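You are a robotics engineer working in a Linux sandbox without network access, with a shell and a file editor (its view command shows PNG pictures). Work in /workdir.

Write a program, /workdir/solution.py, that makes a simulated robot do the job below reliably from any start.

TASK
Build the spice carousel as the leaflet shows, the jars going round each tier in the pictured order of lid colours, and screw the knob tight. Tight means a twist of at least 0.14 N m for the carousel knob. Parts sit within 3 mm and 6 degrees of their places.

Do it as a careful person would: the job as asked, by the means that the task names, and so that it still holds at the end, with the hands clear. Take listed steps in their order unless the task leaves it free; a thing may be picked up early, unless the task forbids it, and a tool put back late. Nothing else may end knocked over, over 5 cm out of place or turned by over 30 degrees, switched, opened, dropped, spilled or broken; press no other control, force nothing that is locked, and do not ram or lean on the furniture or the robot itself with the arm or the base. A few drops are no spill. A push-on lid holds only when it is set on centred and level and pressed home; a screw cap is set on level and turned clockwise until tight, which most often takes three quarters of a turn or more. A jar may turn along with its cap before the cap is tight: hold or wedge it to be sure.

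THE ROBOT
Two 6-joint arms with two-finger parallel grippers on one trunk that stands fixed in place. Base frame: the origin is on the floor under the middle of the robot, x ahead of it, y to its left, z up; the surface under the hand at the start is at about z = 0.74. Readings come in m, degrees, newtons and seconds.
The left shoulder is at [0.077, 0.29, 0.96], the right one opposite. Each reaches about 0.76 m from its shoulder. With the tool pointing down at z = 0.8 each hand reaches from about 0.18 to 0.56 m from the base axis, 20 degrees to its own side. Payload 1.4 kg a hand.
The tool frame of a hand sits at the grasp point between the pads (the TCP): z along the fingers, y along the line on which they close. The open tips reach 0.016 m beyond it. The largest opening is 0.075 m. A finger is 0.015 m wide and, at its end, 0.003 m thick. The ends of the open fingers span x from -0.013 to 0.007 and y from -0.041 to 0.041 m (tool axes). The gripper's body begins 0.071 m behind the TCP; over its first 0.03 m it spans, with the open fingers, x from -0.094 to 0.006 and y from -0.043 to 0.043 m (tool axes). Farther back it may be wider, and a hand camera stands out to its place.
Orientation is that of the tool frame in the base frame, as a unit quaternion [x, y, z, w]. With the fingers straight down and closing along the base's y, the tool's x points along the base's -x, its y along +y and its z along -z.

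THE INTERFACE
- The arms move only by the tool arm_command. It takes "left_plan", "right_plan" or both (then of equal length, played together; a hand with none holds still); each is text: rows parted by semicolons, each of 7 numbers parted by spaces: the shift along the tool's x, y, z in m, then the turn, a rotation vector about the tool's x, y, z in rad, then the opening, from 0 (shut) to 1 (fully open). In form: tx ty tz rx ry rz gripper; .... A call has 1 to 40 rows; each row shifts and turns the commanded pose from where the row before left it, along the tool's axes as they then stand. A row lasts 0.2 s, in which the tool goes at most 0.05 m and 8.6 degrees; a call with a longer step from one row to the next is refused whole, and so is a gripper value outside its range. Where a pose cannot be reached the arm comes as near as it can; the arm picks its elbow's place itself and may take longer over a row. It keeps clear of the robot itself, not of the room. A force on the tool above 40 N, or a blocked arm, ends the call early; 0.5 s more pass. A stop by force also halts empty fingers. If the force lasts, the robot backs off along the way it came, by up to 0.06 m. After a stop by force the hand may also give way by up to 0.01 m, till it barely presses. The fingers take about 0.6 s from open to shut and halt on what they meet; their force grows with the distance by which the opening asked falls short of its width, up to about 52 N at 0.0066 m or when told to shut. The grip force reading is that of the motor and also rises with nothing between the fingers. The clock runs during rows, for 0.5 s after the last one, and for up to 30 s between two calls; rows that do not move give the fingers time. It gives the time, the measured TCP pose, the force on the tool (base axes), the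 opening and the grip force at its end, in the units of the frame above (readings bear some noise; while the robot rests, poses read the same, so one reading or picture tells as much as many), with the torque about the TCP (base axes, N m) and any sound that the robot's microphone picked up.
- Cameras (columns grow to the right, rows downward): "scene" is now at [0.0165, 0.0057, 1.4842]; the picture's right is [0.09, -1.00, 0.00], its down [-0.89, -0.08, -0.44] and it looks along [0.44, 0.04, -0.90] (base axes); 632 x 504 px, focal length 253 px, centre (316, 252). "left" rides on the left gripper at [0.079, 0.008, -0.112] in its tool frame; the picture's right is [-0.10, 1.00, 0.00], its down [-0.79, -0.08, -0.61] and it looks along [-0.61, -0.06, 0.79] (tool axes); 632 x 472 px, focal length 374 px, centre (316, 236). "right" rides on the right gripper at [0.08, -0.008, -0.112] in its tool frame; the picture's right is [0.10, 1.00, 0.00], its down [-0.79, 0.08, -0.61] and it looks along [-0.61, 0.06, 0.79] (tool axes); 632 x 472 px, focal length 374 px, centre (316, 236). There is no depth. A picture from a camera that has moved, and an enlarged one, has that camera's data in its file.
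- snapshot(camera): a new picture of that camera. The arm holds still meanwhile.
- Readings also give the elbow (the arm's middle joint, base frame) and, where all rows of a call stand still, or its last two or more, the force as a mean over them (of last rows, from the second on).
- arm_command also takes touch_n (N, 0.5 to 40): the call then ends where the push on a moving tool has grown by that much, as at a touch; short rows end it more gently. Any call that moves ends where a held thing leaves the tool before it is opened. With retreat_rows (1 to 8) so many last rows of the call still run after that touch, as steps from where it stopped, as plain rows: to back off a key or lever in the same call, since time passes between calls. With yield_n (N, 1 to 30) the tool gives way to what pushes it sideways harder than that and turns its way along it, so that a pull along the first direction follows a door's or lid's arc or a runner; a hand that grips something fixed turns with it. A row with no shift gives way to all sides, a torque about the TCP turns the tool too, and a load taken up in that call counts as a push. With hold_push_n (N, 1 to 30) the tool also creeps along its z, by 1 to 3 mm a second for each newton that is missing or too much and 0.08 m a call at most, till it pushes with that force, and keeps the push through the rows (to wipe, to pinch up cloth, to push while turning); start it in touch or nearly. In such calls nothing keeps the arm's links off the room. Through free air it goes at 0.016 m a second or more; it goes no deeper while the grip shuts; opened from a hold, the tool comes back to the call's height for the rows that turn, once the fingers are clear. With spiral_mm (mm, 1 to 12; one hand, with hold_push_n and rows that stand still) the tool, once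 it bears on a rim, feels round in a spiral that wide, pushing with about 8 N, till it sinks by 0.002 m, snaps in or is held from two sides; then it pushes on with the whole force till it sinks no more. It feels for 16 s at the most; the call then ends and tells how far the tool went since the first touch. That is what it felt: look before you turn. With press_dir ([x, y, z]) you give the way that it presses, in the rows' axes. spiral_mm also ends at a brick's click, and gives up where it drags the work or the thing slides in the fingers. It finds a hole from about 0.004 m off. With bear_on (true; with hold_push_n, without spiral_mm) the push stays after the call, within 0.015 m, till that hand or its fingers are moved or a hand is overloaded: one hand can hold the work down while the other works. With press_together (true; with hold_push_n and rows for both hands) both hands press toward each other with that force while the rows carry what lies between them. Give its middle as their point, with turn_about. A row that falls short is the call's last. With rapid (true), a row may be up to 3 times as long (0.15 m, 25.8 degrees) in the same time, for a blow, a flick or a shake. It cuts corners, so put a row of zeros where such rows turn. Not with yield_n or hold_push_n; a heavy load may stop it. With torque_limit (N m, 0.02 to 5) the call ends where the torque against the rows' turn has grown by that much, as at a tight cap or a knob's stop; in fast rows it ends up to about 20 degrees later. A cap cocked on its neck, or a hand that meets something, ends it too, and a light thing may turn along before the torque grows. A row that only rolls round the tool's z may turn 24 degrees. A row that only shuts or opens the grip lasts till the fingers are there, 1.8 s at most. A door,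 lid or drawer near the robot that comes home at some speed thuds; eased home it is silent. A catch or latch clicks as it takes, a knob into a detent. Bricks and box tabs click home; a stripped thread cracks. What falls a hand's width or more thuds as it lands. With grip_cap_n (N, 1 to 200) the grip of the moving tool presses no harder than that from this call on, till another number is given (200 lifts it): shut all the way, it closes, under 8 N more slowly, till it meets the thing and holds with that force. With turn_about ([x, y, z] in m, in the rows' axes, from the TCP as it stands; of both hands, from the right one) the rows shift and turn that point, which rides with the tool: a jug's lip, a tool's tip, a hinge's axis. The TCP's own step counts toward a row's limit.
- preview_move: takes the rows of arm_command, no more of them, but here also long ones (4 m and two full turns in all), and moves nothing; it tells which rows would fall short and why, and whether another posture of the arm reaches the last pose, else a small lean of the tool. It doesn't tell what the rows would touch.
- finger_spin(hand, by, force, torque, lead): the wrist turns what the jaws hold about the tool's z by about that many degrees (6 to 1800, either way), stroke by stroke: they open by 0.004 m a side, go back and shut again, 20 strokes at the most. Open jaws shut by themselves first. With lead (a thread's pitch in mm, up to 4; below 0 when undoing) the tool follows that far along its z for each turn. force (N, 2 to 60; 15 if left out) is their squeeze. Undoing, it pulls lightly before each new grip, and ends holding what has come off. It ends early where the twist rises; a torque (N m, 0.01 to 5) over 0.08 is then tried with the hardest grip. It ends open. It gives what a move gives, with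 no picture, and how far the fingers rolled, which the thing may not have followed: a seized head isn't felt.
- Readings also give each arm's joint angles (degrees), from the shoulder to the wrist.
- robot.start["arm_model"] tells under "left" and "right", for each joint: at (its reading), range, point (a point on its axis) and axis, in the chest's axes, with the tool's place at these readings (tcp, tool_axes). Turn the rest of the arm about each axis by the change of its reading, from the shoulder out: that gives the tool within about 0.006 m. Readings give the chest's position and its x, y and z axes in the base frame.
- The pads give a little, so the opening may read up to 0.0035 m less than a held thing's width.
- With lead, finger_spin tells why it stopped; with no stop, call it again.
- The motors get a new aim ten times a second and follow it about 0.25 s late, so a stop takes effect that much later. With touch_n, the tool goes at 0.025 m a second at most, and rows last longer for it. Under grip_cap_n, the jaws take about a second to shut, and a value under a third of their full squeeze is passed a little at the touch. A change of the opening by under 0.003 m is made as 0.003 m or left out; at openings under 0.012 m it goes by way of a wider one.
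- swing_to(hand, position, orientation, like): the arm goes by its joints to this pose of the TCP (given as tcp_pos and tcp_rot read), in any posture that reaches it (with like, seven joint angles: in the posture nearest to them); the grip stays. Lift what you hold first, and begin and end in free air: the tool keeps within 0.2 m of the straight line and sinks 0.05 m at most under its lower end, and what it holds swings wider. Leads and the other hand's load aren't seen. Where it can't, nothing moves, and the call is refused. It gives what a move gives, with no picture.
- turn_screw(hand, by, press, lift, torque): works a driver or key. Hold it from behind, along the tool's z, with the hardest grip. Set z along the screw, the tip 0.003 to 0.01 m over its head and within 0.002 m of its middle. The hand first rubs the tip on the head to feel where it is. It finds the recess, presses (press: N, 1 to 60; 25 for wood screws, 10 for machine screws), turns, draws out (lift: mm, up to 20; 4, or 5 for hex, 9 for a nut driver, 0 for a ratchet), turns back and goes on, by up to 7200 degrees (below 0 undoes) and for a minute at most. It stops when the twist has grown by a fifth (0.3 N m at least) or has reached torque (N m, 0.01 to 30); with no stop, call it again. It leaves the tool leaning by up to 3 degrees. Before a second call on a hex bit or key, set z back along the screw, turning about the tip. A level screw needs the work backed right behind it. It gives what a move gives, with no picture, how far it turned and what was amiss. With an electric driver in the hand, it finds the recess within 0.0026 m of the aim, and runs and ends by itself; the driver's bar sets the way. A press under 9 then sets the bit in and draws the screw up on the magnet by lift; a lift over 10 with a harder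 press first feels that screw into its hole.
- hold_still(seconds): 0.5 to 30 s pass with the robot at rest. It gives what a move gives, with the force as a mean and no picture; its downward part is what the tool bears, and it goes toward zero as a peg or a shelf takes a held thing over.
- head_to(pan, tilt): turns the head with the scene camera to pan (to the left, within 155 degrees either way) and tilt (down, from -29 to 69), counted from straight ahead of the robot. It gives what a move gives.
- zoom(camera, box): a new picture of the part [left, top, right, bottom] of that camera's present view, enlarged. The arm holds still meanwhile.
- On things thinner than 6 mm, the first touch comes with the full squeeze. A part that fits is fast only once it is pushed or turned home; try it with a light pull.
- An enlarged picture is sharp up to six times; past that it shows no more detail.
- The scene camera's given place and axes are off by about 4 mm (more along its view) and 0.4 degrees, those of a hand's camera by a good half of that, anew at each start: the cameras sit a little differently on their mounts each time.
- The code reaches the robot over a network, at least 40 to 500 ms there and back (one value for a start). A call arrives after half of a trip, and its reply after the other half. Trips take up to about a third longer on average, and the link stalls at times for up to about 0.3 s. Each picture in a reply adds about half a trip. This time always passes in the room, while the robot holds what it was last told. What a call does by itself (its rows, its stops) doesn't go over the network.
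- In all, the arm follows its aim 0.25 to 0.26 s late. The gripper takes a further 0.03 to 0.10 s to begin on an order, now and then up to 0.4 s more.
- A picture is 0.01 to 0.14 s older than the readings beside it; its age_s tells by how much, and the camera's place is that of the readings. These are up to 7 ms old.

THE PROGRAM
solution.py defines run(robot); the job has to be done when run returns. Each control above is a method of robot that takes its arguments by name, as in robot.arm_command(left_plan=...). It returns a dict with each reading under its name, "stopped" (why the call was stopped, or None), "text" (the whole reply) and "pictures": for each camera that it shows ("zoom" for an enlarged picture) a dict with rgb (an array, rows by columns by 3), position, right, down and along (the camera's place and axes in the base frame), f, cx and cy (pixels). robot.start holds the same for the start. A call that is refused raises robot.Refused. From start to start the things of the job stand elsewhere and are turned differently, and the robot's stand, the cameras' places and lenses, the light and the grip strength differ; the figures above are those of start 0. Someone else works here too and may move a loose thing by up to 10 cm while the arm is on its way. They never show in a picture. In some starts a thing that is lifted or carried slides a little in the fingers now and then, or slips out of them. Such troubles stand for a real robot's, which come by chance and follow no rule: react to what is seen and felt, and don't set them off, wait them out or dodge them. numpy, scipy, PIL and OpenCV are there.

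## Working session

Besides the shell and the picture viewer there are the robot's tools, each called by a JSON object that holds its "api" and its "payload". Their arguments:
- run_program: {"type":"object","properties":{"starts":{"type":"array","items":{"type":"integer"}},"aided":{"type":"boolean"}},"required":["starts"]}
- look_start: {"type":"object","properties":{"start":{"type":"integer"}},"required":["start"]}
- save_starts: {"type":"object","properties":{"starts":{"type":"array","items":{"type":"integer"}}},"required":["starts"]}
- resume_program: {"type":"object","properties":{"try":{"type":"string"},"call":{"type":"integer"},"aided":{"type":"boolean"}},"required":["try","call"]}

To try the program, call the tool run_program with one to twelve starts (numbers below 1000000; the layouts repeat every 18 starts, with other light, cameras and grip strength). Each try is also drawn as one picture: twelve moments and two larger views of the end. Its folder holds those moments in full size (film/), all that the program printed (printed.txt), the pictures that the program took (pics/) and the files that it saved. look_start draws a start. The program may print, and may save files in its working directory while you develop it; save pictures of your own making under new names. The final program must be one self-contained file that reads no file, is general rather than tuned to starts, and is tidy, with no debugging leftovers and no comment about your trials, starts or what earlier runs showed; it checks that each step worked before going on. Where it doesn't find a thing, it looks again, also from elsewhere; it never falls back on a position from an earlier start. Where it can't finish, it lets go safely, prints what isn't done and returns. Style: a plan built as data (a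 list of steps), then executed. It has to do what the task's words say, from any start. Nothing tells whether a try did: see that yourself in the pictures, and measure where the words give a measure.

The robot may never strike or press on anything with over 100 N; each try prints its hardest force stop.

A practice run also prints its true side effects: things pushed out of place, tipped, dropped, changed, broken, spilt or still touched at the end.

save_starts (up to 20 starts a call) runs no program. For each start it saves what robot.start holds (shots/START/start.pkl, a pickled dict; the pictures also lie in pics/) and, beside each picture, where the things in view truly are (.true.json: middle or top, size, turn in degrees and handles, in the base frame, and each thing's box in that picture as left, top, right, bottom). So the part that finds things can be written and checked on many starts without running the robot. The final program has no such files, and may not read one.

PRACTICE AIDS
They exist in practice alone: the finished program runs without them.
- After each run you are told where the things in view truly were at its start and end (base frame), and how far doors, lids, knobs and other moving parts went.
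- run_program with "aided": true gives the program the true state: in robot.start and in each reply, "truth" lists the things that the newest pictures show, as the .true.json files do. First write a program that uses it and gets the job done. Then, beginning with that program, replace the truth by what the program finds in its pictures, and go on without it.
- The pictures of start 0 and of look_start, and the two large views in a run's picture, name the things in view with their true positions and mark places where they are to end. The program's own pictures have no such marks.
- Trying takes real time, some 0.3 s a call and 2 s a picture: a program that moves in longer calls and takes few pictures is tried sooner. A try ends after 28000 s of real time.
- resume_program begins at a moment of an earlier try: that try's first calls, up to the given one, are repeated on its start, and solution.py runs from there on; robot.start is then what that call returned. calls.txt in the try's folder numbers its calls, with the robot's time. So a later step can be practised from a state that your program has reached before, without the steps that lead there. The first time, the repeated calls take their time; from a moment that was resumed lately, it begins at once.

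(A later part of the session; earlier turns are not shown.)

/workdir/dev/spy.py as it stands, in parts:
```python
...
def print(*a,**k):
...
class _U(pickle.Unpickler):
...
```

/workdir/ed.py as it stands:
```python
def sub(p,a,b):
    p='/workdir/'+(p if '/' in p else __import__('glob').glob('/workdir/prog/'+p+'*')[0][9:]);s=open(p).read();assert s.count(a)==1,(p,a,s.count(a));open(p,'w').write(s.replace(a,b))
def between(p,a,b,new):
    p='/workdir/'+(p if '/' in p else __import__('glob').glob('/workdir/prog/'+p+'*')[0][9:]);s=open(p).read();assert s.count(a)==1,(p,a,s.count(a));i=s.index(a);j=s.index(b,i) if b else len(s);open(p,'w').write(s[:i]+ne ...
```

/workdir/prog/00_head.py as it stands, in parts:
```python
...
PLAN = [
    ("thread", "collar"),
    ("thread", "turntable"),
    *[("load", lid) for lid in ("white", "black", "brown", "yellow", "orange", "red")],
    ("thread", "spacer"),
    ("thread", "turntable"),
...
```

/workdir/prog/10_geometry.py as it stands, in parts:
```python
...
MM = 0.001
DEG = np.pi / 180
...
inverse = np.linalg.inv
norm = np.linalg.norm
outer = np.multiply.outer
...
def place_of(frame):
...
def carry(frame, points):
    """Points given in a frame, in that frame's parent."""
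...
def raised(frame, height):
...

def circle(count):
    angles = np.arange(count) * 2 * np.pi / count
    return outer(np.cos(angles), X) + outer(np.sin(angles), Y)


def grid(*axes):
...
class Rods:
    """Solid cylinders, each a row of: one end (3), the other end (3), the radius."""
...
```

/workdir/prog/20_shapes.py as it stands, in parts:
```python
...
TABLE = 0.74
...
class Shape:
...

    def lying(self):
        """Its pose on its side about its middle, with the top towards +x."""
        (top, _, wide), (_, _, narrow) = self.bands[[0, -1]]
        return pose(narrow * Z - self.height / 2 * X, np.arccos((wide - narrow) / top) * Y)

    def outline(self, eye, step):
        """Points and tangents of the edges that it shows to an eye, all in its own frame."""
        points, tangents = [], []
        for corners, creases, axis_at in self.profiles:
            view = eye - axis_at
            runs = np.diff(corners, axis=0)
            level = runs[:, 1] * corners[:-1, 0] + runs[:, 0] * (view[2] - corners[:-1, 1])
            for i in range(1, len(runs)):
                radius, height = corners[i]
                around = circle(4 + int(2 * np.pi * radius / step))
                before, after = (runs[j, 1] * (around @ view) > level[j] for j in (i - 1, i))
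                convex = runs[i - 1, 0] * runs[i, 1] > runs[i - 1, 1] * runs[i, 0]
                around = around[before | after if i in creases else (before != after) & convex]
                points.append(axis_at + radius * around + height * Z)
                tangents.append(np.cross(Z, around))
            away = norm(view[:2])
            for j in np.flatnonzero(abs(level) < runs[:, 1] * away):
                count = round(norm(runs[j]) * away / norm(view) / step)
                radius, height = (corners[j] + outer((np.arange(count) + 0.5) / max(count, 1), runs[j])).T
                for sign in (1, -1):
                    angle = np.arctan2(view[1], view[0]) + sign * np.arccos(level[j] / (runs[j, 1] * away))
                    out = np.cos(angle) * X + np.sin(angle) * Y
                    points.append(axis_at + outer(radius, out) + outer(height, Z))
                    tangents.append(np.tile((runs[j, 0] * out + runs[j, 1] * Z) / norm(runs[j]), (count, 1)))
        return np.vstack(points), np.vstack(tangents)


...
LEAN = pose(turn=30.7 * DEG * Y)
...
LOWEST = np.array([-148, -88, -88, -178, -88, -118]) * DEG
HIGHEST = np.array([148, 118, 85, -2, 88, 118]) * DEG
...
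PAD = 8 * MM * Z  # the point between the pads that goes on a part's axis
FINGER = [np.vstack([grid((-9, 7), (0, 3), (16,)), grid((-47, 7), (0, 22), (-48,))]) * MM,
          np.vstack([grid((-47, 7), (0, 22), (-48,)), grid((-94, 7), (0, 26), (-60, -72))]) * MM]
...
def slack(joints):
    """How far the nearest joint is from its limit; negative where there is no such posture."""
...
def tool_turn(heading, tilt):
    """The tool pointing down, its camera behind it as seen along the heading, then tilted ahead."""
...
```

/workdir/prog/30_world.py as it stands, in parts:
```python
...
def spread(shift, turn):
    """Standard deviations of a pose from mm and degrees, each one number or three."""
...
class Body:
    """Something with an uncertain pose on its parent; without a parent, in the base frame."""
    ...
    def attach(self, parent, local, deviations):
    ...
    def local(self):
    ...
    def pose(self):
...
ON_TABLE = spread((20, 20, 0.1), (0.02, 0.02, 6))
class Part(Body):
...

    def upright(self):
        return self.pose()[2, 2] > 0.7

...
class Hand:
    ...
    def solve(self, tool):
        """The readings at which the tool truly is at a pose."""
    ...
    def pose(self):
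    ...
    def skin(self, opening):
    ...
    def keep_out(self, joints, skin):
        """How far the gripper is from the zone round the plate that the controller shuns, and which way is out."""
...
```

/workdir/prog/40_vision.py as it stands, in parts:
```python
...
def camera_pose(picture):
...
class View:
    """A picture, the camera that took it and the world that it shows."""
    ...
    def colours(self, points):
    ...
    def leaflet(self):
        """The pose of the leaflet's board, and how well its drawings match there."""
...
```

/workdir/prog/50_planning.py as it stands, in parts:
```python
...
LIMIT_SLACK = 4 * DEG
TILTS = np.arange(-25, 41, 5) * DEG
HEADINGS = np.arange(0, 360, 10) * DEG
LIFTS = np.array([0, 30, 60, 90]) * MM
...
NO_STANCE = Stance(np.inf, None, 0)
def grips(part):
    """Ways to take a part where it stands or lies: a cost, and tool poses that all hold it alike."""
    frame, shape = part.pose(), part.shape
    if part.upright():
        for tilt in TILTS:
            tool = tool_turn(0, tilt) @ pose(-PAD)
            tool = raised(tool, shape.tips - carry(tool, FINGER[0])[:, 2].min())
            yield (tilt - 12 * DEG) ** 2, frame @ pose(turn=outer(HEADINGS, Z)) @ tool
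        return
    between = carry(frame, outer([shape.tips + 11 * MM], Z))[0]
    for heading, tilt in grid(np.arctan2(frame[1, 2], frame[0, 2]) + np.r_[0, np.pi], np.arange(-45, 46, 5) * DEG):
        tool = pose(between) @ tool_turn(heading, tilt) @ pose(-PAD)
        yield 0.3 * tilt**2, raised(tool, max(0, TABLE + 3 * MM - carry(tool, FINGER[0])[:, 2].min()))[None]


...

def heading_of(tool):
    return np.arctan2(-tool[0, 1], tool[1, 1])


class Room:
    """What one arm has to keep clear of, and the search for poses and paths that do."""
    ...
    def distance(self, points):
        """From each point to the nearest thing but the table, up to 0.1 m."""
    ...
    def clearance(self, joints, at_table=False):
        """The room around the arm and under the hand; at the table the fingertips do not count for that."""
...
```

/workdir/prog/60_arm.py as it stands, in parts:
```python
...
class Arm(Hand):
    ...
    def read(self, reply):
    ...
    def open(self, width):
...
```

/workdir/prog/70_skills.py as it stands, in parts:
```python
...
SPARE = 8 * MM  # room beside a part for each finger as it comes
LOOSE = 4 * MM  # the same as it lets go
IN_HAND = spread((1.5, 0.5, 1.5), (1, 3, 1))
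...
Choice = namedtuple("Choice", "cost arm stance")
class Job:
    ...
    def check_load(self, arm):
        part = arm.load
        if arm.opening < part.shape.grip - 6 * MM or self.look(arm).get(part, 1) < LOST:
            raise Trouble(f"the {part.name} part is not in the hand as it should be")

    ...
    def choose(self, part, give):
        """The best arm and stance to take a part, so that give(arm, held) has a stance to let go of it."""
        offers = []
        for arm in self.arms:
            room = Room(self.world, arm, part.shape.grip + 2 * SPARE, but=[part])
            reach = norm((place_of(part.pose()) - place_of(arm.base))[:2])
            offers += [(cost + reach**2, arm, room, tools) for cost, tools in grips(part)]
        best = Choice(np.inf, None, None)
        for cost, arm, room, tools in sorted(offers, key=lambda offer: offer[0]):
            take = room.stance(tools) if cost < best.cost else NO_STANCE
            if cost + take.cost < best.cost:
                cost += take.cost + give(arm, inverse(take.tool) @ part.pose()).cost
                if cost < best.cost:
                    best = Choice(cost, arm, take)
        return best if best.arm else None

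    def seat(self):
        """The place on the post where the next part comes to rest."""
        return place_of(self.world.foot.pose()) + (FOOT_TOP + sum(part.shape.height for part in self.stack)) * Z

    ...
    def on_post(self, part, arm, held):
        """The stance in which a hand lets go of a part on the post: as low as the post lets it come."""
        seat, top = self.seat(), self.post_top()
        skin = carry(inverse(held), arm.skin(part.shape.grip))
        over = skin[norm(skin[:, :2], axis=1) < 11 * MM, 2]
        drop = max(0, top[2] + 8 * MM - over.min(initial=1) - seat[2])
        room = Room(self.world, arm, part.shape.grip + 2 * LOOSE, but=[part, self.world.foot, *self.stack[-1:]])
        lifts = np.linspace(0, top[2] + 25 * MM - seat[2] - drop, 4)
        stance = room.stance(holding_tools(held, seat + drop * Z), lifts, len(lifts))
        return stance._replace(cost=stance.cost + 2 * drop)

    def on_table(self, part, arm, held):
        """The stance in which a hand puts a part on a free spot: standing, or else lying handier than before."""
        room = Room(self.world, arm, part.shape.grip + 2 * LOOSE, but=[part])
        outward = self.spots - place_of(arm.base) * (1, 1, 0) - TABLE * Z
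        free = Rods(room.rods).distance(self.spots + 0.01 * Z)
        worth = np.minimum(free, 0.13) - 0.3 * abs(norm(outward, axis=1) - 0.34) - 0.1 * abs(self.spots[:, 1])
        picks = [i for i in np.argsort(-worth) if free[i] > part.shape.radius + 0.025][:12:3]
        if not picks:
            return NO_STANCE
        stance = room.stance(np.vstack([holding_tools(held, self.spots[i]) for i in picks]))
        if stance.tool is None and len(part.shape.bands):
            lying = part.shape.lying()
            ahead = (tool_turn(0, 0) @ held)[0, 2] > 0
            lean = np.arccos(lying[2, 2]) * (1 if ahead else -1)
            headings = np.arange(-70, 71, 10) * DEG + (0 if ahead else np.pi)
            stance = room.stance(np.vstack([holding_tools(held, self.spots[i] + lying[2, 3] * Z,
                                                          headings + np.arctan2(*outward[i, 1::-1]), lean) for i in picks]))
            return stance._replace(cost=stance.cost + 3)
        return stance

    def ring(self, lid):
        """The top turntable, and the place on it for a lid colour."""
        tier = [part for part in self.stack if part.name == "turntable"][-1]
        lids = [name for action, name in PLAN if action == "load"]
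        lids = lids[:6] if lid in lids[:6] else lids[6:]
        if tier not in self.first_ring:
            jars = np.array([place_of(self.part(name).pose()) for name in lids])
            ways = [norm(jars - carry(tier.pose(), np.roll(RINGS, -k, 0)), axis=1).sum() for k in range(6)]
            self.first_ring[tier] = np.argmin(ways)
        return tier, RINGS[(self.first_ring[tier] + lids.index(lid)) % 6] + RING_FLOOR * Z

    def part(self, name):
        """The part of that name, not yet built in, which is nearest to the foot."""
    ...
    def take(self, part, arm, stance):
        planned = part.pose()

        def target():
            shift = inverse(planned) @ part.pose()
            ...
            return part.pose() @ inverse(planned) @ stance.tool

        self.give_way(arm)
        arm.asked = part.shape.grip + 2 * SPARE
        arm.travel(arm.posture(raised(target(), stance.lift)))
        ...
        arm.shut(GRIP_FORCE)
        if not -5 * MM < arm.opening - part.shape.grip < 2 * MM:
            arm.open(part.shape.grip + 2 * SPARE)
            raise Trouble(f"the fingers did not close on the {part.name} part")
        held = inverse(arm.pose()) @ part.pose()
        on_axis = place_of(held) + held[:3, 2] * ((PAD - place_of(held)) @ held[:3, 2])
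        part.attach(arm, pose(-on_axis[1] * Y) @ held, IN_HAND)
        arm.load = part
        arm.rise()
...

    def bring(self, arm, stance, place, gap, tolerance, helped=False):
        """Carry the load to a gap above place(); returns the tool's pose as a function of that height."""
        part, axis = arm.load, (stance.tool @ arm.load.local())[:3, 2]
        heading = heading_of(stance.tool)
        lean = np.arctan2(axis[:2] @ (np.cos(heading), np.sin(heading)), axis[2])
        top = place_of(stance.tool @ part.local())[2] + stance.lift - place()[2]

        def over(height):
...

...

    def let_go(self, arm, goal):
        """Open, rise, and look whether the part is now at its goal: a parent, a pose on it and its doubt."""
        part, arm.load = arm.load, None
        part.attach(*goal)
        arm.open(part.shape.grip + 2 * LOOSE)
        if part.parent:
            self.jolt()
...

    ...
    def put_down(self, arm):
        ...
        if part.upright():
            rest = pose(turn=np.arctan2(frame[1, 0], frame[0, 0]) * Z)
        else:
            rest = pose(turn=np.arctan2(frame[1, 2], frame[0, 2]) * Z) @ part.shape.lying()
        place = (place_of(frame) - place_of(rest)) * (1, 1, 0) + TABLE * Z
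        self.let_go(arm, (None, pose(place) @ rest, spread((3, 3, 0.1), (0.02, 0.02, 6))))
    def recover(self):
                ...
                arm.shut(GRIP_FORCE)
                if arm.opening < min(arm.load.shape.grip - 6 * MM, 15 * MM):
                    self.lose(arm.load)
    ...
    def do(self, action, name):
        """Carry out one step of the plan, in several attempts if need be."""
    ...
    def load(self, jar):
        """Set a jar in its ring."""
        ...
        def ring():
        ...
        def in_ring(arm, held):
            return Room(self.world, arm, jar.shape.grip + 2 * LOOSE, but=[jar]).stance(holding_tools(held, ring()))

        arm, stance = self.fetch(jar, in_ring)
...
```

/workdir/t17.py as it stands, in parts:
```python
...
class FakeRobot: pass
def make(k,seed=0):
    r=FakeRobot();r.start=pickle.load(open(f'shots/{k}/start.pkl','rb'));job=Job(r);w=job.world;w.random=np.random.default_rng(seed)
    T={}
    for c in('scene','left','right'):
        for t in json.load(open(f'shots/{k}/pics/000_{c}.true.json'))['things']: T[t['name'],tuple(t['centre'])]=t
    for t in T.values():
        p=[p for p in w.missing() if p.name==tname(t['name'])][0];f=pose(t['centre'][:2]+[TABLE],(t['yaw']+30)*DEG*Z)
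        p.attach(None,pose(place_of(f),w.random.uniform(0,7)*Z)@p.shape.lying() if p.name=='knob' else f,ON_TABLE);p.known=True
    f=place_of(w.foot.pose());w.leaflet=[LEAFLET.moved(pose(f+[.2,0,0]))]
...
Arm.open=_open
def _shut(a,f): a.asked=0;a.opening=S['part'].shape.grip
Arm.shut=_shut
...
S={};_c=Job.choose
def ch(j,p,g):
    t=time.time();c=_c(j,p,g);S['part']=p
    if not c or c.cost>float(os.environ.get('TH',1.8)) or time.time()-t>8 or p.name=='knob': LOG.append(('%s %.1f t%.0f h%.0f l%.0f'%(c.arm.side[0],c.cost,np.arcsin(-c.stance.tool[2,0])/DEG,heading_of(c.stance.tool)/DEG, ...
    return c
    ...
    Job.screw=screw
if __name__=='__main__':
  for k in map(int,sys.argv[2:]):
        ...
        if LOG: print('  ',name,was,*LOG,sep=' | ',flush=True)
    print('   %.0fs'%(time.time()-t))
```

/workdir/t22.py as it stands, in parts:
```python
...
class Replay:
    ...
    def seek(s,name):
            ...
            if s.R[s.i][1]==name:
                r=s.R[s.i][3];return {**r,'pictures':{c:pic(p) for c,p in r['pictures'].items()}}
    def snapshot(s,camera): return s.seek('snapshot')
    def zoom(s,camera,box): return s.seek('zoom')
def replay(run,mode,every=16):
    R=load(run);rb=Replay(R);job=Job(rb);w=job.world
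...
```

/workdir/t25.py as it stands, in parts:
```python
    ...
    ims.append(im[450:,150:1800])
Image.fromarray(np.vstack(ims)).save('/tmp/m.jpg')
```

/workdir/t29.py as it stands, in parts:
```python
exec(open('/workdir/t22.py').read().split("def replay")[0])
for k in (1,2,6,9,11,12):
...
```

```bash
cd /workdir && grep -h "^leaflet" runs/016_*/dev.txt | cut -c1-70 | tr '\n' ';'; cat > t30.py <<'E'
exec(open('/workdir/t22.py').read().split("def replay")[0])
ims=[]
for k in (12,13,14,15,16,17):
    R=load(f'016_start{k}');rb=Replay(R);job=Job(rb);w=job.world
    for a in job.arms: a.read(R[4][3])
    picture=rb.snapshot('scene')['pictures']['scene']
    job.scene=Body(w.belief,None,camera_pose(picture),spread((3,0,4),.3));v=View(w,job.scene,rb.zoom(0,0)['pictures']['zoom']);s,f=v.leaflet()
    P=carry(f@LEAN,grid((0,),np.linspace(.215,-.215,520),np.linspace(.3,0,360))).reshape(520,360,3).swapaxes(0,1)
    ims.append((v.colours(P)*170).clip(0,255).astype(np.uint8))
Image.fromarray(np.vstack([np.hstack(ims[:3]),np.hstack(ims[3:])])).save('/tmp/m.jpg',quality=90)
E
python3 t30.py
```

```text
leaflet 0.88459224 [ 0.65 -0.1   0.74] [0. 0. 0.];leaflet 0.8597075 [0.65 0.09 0.74] [ 0.  0. -6.];leaflet 0.9186824 [ 0.67 -0.06  0.74] [ 0.  0. -4.];leaflet 0.8209898 [ 0.59 -0.01  0.74] [ 0.  0. -4.];leaflet 0.91270626 [ 0.62 -0.06  0.74] [ 0.  0. -2.];leaflet 0.939559 [0.64 0.   0.74] [ 0.  0. -4.];leaflet 0.8937803 [ 0.59 -0.06  0.74] [ 0.  0. -8.];leaflet 0.89248955 [ 0.65 -0.12  0.74] [ 0.  0. -8.];leaflet 0.846114 [ 0.65 -0.06  0.74] [0. 0. 4.];leaflet 0.9120276 [ 0.65 -0.03  0.74] [ 0.  0. -6.];leaflet 0.8827298 [0.68 0.06 0.74] [0. 0. 2.];
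```

View /tmp/m.jpg

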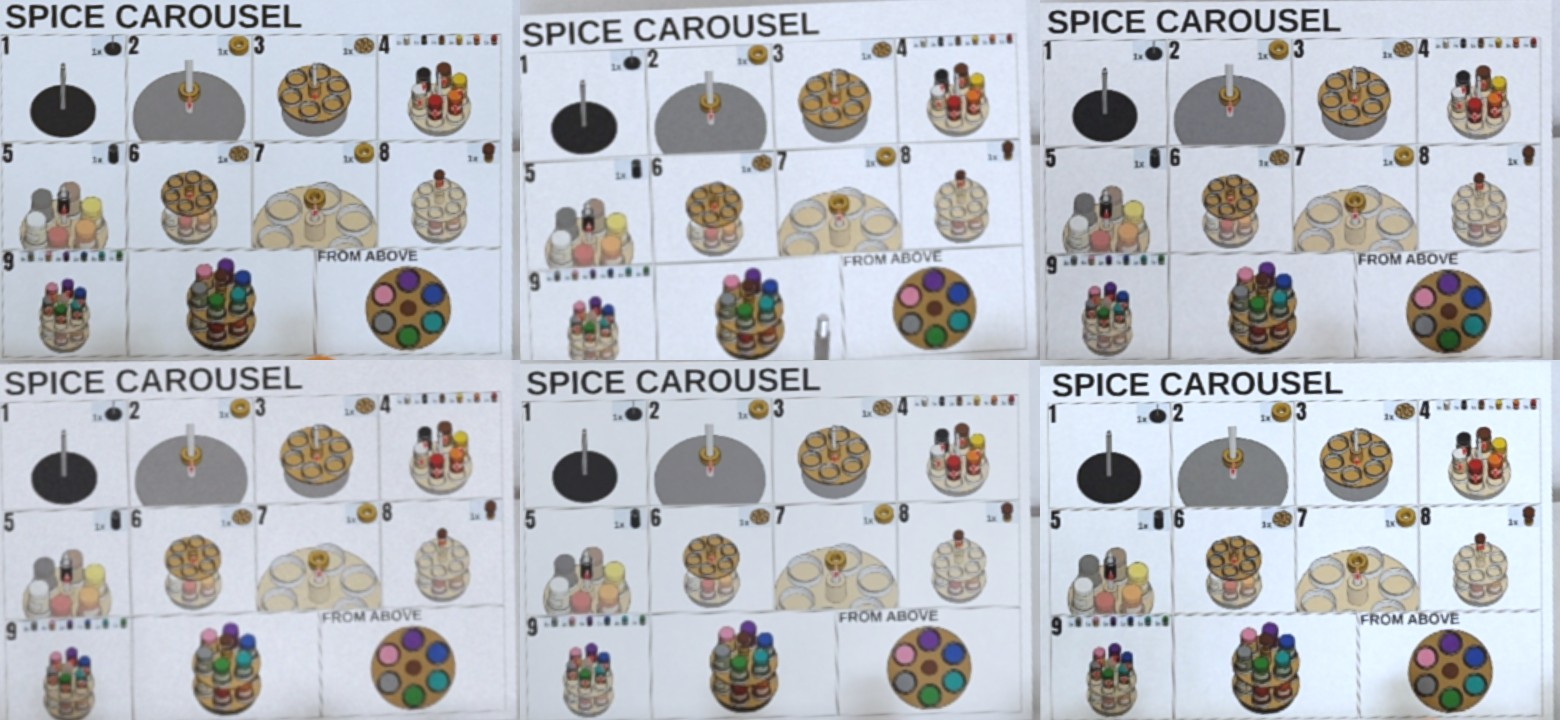

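```bash
cd /workdir && python3 - <<'E'
from ed import *
sub('20','''    def lying(self):''','''    def width(self, held):
        """How far it keeps the fingers apart at a pose in the tool's frame."""
        return self.height if abs(held[1, 2]) > 0.7 else self.grip

    def lying(self):''')
between('50','    between = carry(frame','def heading_of','''    for quarter in range(4) if shape.height < 60 * MM else (0, 2):
        between = carry(frame, shape.middle if quarter % 2 else outer([shape.tips + 11 * MM], Z))[0]
        for tilt in np.arange(-45, 46, 5) * DEG:
            tool = pose(between) @ tool_turn(bearing(frame[:, 2]) + quarter * np.pi / 2, tilt) @ pose(-PAD)
            tool = raised(tool, max(0, TABLE + 3 * MM - carry(tool, FINGER[0])[:, 2].min()))
            yield 0.3 * tilt**2 + quarter % 2, tool[None]


def holding_tools(held, place, headings=HEADINGS, lean=0):
    """The tool's poses, for some headings, that have a held part at a place, leaning by an angle."""
    down = tool_turn(0, 0)
    axis = (down @ held)[:3, 2]
    side = np.cross(axis, Z)
    righting = pose(turn=side / (norm(side) + 1e-12) * (np.arccos(axis[2].clip(-1, 1)) - lean))
    tools = pose(turn=outer(headings, Z)) @ righting @ down
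    return pose(place - place_of(tools @ held)) @ tools


''')
sub('50','''def heading_of(tool):
    return np.arctan2(-tool[0, 1], tool[1, 1])
''','''def heading_of(tool):
    return bearing(tool[:, 1]) - np.pi / 2
''')
sub('10','''def circle(count):''','''def bearing(vector):
    return np.arctan2(vector[..., 1], vector[..., 0])


def circle(count):''')
sub('20','np.arctan2(view[1], view[0]) +','bearing(view) +')
sub('30','''    def upright(self):''','''    def width(self):
        """How far it keeps the fingers apart that hold it."""
        return self.shape.width(self.local())

    def upright(self):''')
sub('70','''arm.opening < part.shape.grip - 6 * MM or''','''arm.opening < part.width() - 6 * MM or''')
between('70','''        offers = []
''','''    def seat(self)''','''        offers = [(cost + norm((place_of(part.pose()) - place_of(arm.base))[:2]) ** 2, arm, tools)
                  for arm in self.arms for cost, tools in grips(part)]
        best = Choice(np.inf, None, None)
        for cost, arm, tools in sorted(offers, key=lambda offer: offer[0]):
            if cost < best.cost:
                width = part.shape.width(inverse(tools[0]) @ part.pose())
                take = Room(self.world, arm, width + 2 * SPARE, but=[part]).stance(tools)
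                if cost + take.cost < best.cost:
                    cost += take.cost + give(arm, inverse(take.tool) @ part.pose()).cost
                    best = Choice(cost, arm, take) if cost < best.cost else best
        return best if best.arm else None

''')
sub('70','''        skin = carry(inverse(held), arm.skin(part.shape.grip))
''','''        skin = carry(inverse(held), arm.skin(part.shape.width(held)))
''')
sub('70','''        room = Room(self.world, arm, part.shape.grip + 2 * LOOSE, but=[part, self.world.foot, *self.stack[-1:]])
''','''        if drop > top[2] - seat[2] - 15 * MM and drop > 0:
            return NO_STANCE
        room = Room(self.world, arm, part.shape.grip + 2 * LOOSE, but=[part, self.world.foot, *self.stack[-1:]])
''')
between('70','''        room = Room(self.world, arm, part.shape.grip + 2 * LOOSE, but=[part])
        outward''','    def ring(self','''        room = Room(self.world, arm, part.shape.width(held) + 2 * LOOSE, but=[part])
        outward = (self.spots - place_of(arm.base)) * (1, 1, 0)
        free = Rods(room.rods).distance(self.spots + 0.01 * Z)
        worth = np.minimum(free, 0.13) - 0.3 * abs(norm(outward, axis=1) - 0.34) - 0.1 * abs(self.spots[:, 1])
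        picks = [i for i in np.argsort(-worth) if free[i] > part.shape.radius + 0.025][:12:3]
        if picks and abs(held[1, 2]) < 0.7:
            stance = room.stance(np.vstack([holding_tools(held, self.spots[i]) for i in picks]))
            if stance.tool is not None:
                return stance
        if not picks or not len(part.shape.bands):
            return NO_STANCE
        lying = part.shape.lying()
        tools = [holding_tools(held, self.spots[i] + lying[2, 3] * Z, lean=np.arccos(lying[2, 2])) for i in picks]
        tools = [some[np.cos(bearing((some @ held)[..., 2]) - bearing(outward[i])) > 0.3] for some, i in zip(tools, picks)]
        stance = room.stance(np.vstack(tools))
        return stance._replace(cost=stance.cost + 3)

''')
sub('70','''        planned = part.pose()
''','''        planned = part.pose()
        width = part.shape.width(inverse(stance.tool) @ planned)
''')
sub('70','arm.asked = part.shape.grip + 2 * SPARE','arm.asked = width + 2 * SPARE')
sub('70','''arm.opening - part.shape.grip < 2 * MM:
            arm.open(part.shape.grip + 2 * SPARE)''','''arm.opening - width < 2 * MM:
            arm.open(width + 2 * SPARE)''')
sub('70','''        on_axis = place_of(held) + held[:3, 2] * ((PAD - place_of(held)) @ held[:3, 2])
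        part.attach(arm, pose(-on_axis[1] * Y) @ held, IN_HAND)
''','''        part.attach(arm, pose(-carry(held, part.shape.middle)[0] * Y) @ held, IN_HAND)
''')
sub('70','''        part, axis = arm.load, (stance.tool @ arm.load.local())[:3, 2]
        heading = heading_of(stance.tool)
        lean = np.arctan2(axis[:2] @ (np.cos(heading), np.sin(heading)), axis[2])
        top = place_of(stance.tool @ part.local())[2] + stance.lift - place()[2]
''','''        part, frame = arm.load, stance.tool @ arm.load.local()
        heading, lean = heading_of(stance.tool), np.arccos(frame[2, 2].clip(-1, 1))
        top = frame[2, 3] + stance.lift - place()[2]
''')
sub('70','''        part, arm.load = arm.load, None
        part.attach(*goal)
        arm.open(part.shape.grip + 2 * LOOSE)
''','''        part, width, arm.load = arm.load, arm.load.width(), None
        part.attach(*goal)
        arm.open(width + 2 * LOOSE)
''')
sub('70','''            rest = pose(turn=np.arctan2(frame[1, 0], frame[0, 0]) * Z)
        else:
            rest = pose(turn=np.arctan2(frame[1, 2], frame[0, 2]) * Z) @ part.shape.lying()
''','''            rest = pose(turn=bearing(frame[:, 0]) * Z)
        else:
            rest = pose(turn=bearing(frame[:, 2]) * Z) @ part.shape.lying()
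''')
sub('70','''                if arm.opening < min(arm.load.shape.grip - 6 * MM, 15 * MM):''','''                if arm.opening < 12 * MM:''')
sub('70','''            return Room(self.world, arm, jar.shape.grip + 2 * LOOSE, but=[jar]).stance(holding_tools(held, ring()))
''','''            return Room(self.world, arm, jar.shape.grip + 2 * LOOSE, but=[jar]).stance(holding_tools(held, ring()))
''')
sub('70','''        if drop > top[2] - seat[2] - 15 * MM and drop > 0:
''','''        if drop > max(0, top[2] - seat[2] - 15 * MM) or abs(held[1, 2]) > 0.7:
''')
s=open('t17.py').read()
a=s.index('def make');b=s.index('LOG=[]')
s=s[:a]+'''def make(k,seed=0):
    f=sorted(glob.glob(f'runs/01[56]_start{k}/state*'))
    job=_U(open(f[-1],'rb')).load();w=job.world;w.random=np.random.default_rng(seed)
    for a in job.arms:
        a.joints=a.parked
        if seed: w.belief.mean[a.offsets]=w.random.normal(0,a.OFFSETS*(.4,.4,.4,.8,.8,1));w.belief.mean[a.stand.slots[:2]]=w.random.normal(0,.006,2)
    return job
'''+s[b:]
s=s.replace("a.opening=S['part'].shape.grip","a.opening=S['part'].shape.width(inverse(a.pose())@S['part'].pose())").replace("if __name__=='__main__':","ATTEMPTS=1\nif __name__=='__main__':").replace("    print('   %.0fs'%(time.time()-t))\n","").replace("+' %.0fs'%(time.time()-t))",")").replace("'TH',1.8","'TH',2.5")
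open('t17.py','w').write(s)
E
(timeout 560 python3 t17.py 0 1 2 3 4 5 6 8 9 > /tmp/a.txt 2>&1 & timeout 560 python3 t17.py 0 10 11 12 13 14 15 16 17 > /tmp/b.txt 2>&1; wait); cat /tmp/a.txt /tmp/b.txt | cut -c1-210
```

```text
1 [ 0.348 -0.005]
screw knob: no grip brings the knob part to its place
  FAILED knob 1 attempts failed [ 0.191 -0.225] ['NONE', 'NONE']
2 [ 0.515 -0.06 ]
load orange: no grip brings the orange part to its place
  FAILED orange 1 attempts failed [ 0.645 -0.04 ] ['NONE', 'NONE']
3 [ 0.417 -0.056]
   | knob | [ 0.252 -0.281] | NONE | r 3.5 t15 h-56 l90 | put lying [ 0.35 -0.45] | NONE | r 3.0 t-20 h-30 l30 | put standing [ 0.47 -0.42] | r 0.2 t20 h-20 l90
   | purple | [ 0.386 -0.182] | path 3s
   | blue | [ 0.557 -0.083] | r 2.8 t35 h90 l60
4 [ 0.43  -0.019]
   | knob | [0.287 0.071] | NONE | r 3.7 t-15 h-246 l90 | put lying [ 0.38 -0.43] | NONE | r 0.4 t-30 h50 l90 | put standing [ 0.44 -0.34] | r 0.2 t25 h-0 l90
   | purple | [ 0.571 -0.009] | l 4.0 t40 h-80 l60
5 [0.416 0.046]
   | knob | [0.578 0.003] | NONE | l 0.8 t40 h-79 l90 | put standing [0.38 0.36] | l 0.2 t20 h10 l90
6 [0.38  0.034]
   | knob | [0.261 0.13 ] | NONE | r 2.6 t30 h67 l90 | put standing [ 0.38 -0.31] | r 0.2 t25 h0 l90
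   | blue | [0.515 0.016] | l 3.7 t-20 h70 l30
   | green | [ 0.194 -0.168] | r 2.8 t-25 h-0 l90
8 [0.525 0.03 ]
   | black | [ 0.621 -0.121] | r 3.5 t40 h10 l90
   | knob | [ 0.371 -0.26 ] | NONE | r 4.3 t10 h-76 l90 | put lying [ 0.29 -0.09] | NONE | l 0.7 t35 h-111 l90 | put standing [0.26 0.06] | l 0.3 t30 h-70 l90
   | purple | [0.543 0.311] | l 2.6 t40 h0 l90
9 [ 0.377 -0.076]
   | collar | [0.184 0.06 ] | l 2.9 t-15 h0 l30
   | knob | [ 0.186 -0.307] | NONE | r 0.2 t-30 h23 l90 | put standing [ 0.44 -0.43] | r 0.2 t20 h-20 l90
   | teal | [ 0.204 -0.014] | l 3.0 t40 h-150 l90
10 [ 0.494 -0.137]
   | turntable | [0.564 0.384] | NONE | put standing [0.38 0.3 ] | NONE | put standing [0.35 0.27]
   | knob | [ 0.274 -0.05 ] | NONE | r 1.4 t35 h66 l90 | put standing [ 0.26 -0.15] | r 0.2 t20 h70 l90
11 [0.382 0.055]
   | knob | [0.24  0.111] | NONE | r 5.2 t-5 h-253 l90 | put lying [ 0.38 -0.42] | NONE | r 0.5 t-30 h50 l90 | put standing [ 0.41 -0.3 ] | r 0.2 t25 h0 l90
12 [0.426 0.051]
   | knob | [ 0.545 -0.141] | NONE | r 0.6 t40 h77 l90 | put standing [ 0.38 -0.36] | r 0.2 t30 h-10 l90
13 [ 0.541 -0.075]
thread turntable: no grip brings the turntable part to its place
  FAILED turntable 1 attempts failed [0.599 0.292] ['NONE', 'put standing [0.44 0.28]', 'NONE', 'put standing [0.44 0.28]']
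14 [ 0.369 -0.043]
   | knob | [ 0.23  -0.296] | NONE | r 0.2 t-30 h-16 l90 | put standing [ 0.44 -0.4 ] | r 0.2 t20 h-10 l90
15 [0.43  0.038]
   | knob | [ 0.311 -0.185] | NONE | r 3.1 t10 h1 l90 | put lying [ 0.38 -0.38] | NONE | r 3.0 t-20 h-10 l30 | put standing [ 0.41 -0.41] | r 0.2 t30 h-20 l90
16 [ 0.42  -0.068]
   | knob | [0.55  0.094] | NONE | l 0.7 t35 h11 l90 | put standing [0.41 0.4 ] | l 0.2 t25 h20 l90
17 [0.349 0.003]
   | knob | [ 0.248 -0.334] | NONE | r 3.3 t-15 h16 l90 | put lying [ 0.38 -0.35] | NONE | r 3.2 t5 h60 l90 | put lying [ 0.38 -0.35] | NONE | r 2.9 t-20 h-20 l30 | put standing [ 0.41 -0.38] | r 0.2 t20 h-20 l
```

```bash
cd /workdir && sed -i 's/^TILTS = np.arange(-25, 41, 5) \* DEG/TILTS = np.arange(-35, 66, 5) * DEG/' prog/50_planning.py && cat > t31.py <<'E'
exec(open('t17.py').read().split("if __name__")[0])
job=make(17);w=job.world;p=job.part('knob');a=job.arms[1]
for q in w.parts: q.known=q is p
job.spots=np.array([[.38,-.35,TABLE]])
for r in (.2,.25,.3,.35,.4,.45):
    row=[]
    for d in range(0,181,15):
        p.attach(None,pose((.06+r,-.3,TABLE),d*DEG*Z)@p.shape.lying(),ON_TABLE)
        job.arms=[a];c=_c(job,p,lambda a,h:job.on_table(p,a,h));row.append('%.1f/%3.0f'%(c.cost,np.arcsin(-c.stance.tool[2,0])/DEG) if c else ' none  ')
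    print(r,*row)
def why(k,name,upto,ai):
    job=make(k);w=job.world
    for action,n in PLAN[:upto]: job.do(action,n)
    p=job.part(name);a=job.arms[ai];out=[]
    for cost,tools in grips(p):
        room=Room(w,a,p.shape.width(inverse(tools[0])@p.pose())+2*SPARE,but=[p])
        for T in tools:
            J=a.solve(raised(T,LIFTS[:2]));s=slack(J).min()
            if s>-10*DEG:
                g=np.min([room.clearance(j,True) for j in J],0);ko=min(a.keep_out(j,room.gripper)[0] for j in J)
                sk=carry(T,room.skin);d=room.distance(sk);i=d.argmin()
                out.append((min(g.min()/MM,s/DEG),'tilt %3.0f head %4.0f slack %4.1f j%d gap %5.1f under %5.1f keep %5.1f skin %5.1f at %s tool %s'%(np.arcsin(-T[2,0])/DEG,heading_of(T)/DEG,s/DEG,np.minimum(J-LOWEST,HIGHEST-J).min(0).argmin(),*(g/MM),ko/MM,d[i]/MM,sk[i].round(3),(room.skin[i]/MM).round())))
    print(k,name);[print('  ',o[1]) for o in sorted(out,reverse=True)[:6]]
why(1,'knob',11,1);why(2,'orange',6,1);why(2,'orange',0,1)
E
python3 t31.py
```

```text
0.2 0.3/-30 0.3/-30 0.2/-30 0.2/-30 0.2/-30 0.2/-30 0.2/-30 0.7/ 35 3.3/-20 3.3/-20 3.3/-20 3.3/-20 3.3/-20
0.25 0.4/-25 0.4/-25 0.4/-30 0.3/-30 0.3/-30 0.3/-30 0.3/-30 0.3/-30 0.4/ 40 3.3/-15 3.3/-15 3.3/-15 3.3/-15
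0.3 0.7/-25 0.7/-25 0.6/-25 0.5/-25 0.3/-30 0.3/-30 0.3/-30 0.3/-30 0.4/ 40 0.4/ 40 0.4/ 40 0.6/ 35 0.6/ 35
0.35 2.9/-20 2.9/-20 1.1/-25 0.8/-25 0.6/-25 0.4/-30 0.4/-30 0.4/-30 0.4/ 40 0.4/ 40 0.4/ 40 0.4/ 40 0.4/ 40
0.4 3.2/  5 3.2/  5 3.2/  5 3.2/  5 1.0/-25 0.6/-25 0.4/-30 0.4/-30 0.5/ 40 0.4/ 40 0.4/ 40 0.4/ 40 0.4/ 40
0.45 3.2/ 20 3.2/ 20 3.3/ 20 3.3/ 20 3.3/ 15 1.4/ 35 0.6/-30 0.5/-30 0.5/ 40 0.5/ 40 0.5/ 40 0.5/ 40 0.5/ 40
1 knob
   tilt -25 head   22 slack 44.1 j3 gap -10.7 under  36.5 keep -13.7 skin -10.4 at [ 0.301 -0.215  0.778] tool [-86. -60. -58.]
   tilt -30 head   22 slack 39.9 j3 gap -11.5 under  26.5 keep -12.8 skin -11.5 at [ 0.3   -0.217  0.773] tool [-81. -61. -60.]
   tilt -20 head   22 slack 39.6 j2 gap -11.6 under  46.4 keep -14.6 skin  -6.4 at [ 0.301 -0.211  0.801] tool [-85. -56. -72.]
   tilt -15 head   22 slack 35.0 j2 gap -13.5 under  53.1 keep -16.5 skin  -6.9 at [ 0.292 -0.22   0.799] tool [-81. -61. -60.]
   tilt -35 head   22 slack 35.7 j3 gap -15.8 under  16.5 keep -12.0 skin -15.8 at [ 0.293 -0.144  0.77 ] tool [-94.   9. -76.]
   tilt -10 head   22 slack 30.4 j2 gap -16.2 under  57.8 keep -19.2 skin  -2.8 at [ 0.161 -0.146  0.811] tool [  7.  57. -48.]
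2 orange
   tilt  45 head   60 slack 20.8 j2 gap   3.0 under  63.9 keep 380.7 skin   3.0 at [ 0.572 -0.068  0.844] tool [  7.  49. -72.]
   tilt  65 head   80 slack 23.7 j2 gap  -0.8 under  10.1 keep 410.3 skin  -0.8 at [ 0.581 -0.092  0.818] tool [  3.  54. -60.]
   tilt  50 head   60 slack 41.2 j2 gap  -1.7 under  50.5 keep 379.7 skin  -1.7 at [ 0.57  -0.072  0.839] tool [  7.  49. -72.]
   tilt  40 head   10 slack 29.9 j2 gap  -3.1 under  77.2 keep 311.0 skin  -3.1 at [ 0.513 -0.06   0.843] tool [  70.    3. -116.]
   tilt  50 head   50 slack 51.6 j1 gap  -3.3 under  50.5 keep 356.7 skin  -3.3 at [ 0.57  -0.046  0.834] tool [  3.  54. -60.]
   tilt  45 head   50 slack 39.4 j2 gap  -3.7 under  63.9 keep 358.0 skin  -3.7 at [ 0.572 -0.044  0.839] tool [  3.  54. -60.]
2 orange
   tilt  45 head   50 slack 39.4 j2 gap  26.0 under  63.9 keep 358.0 skin  29.3 at [ 0.545 -0.162  0.809] tool [ 100.   -2. -116.]
   tilt  50 head   60 slack 41.2 j2 gap  25.4 under  50.5 keep 379.7 skin  25.4 at [ 0.556 -0.182  0.803] tool [ 100.    6. -127.]
   tilt  55 head   70 slack 34.3 j2 gap  24.6 under  36.9 keep 402.1 skin  24.6 at [ 0.619 -0.174  0.802] tool [  70.  -21. -108.]
   tilt  60 head   70 slack 42.2 j4 gap  25.0 under  23.5 keep 399.0 skin  25.0 at [ 0.619 -0.174  0.789] tool [  70.  -21. -108.]
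   tilt  45 head   60 slack 20.8 j2 gap  34.8 under  63.9 keep 380.7 skin  34.8 at [ 0.559 -0.176  0.812] tool [ 100.    6. -120.]
   tilt  40 head   40 slack 28.0 j2 gap  18.1 under  77.2 keep 341.3 skin  34.9 at [ 0.546 -0.081  0.933] tool [ -12.   32. -166.]
```

```bash
cd /workdir && ls && ls prog dev && wc -l prog/* dev/* && cat build.sh && cat ed.py
```

```text
__pycache__
build.sh
dev
ed.py
exp
lib.py
mont.py
pics
prog
rec.py
runs
shots
solution.py
src
start0
t1.py
t10.py
t11.py
t12.py
t13.py
t14.py
t15.py
t16.py
t17.py
t2.py
t20.py
t21.py
t22.py
t23.py
t24.py
t25.py
t26.py
t27.py
t28.py
t29.py
t3.py
t30.py
t31.py
t4.py
t5.py
t6.py
t7.py
t8.py
t9.py
dev:
spy.py
x1.py
x2.py
x3.py
x4.py

prog:
00_head.py
10_geometry.py
20_shapes.py
30_world.py
40_vision.py
45_scene.py
50_planning.py
60_arm.py
70_skills.py
80_run.py
   29 prog/00_head.py
  143 prog/10_geometry.py
  205 prog/20_shapes.py
  182 prog/30_world.py
  268 prog/40_vision.py
  108 prog/45_scene.py
  116 prog/50_planning.py
  137 prog/60_arm.py
  397 prog/70_skills.py
    7 prog/80_run.py
  101 dev/spy.py
    7 dev/x1.py
   22 dev/x2.py
   36 dev/x3.py
    9 dev/x4.py
 1767 total
#!/bin/bash
# build.sh [final | experiment-file]
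cd /workdir
if [ "$1" = final ]; then cat prog/[0-8]*.py > solution.py; else cat prog/[0-8]*.py dev/spy.py $1 > solution.py; fi
python3 -m py_compile solution.py
def sub(p,a,b):
    p='/workdir/'+(p if '/' in p else __import__('glob').glob('/workdir/prog/'+p+'*')[0][9:]);s=open(p).read();assert s.count(a)==1,(p,a,s.count(a));open(p,'w').write(s.replace(a,b))
def between(p,a,b,new):
    p='/workdir/'+(p if '/' in p else __import__('glob').glob('/workdir/prog/'+p+'*')[0][9:]);s=open(p).read();assert s.count(a)==1,(p,a,s.count(a));i=s.index(a);j=s.index(b,i) if b else len(s);open(p,'w').write(s[:i]+new+s[j:])
```

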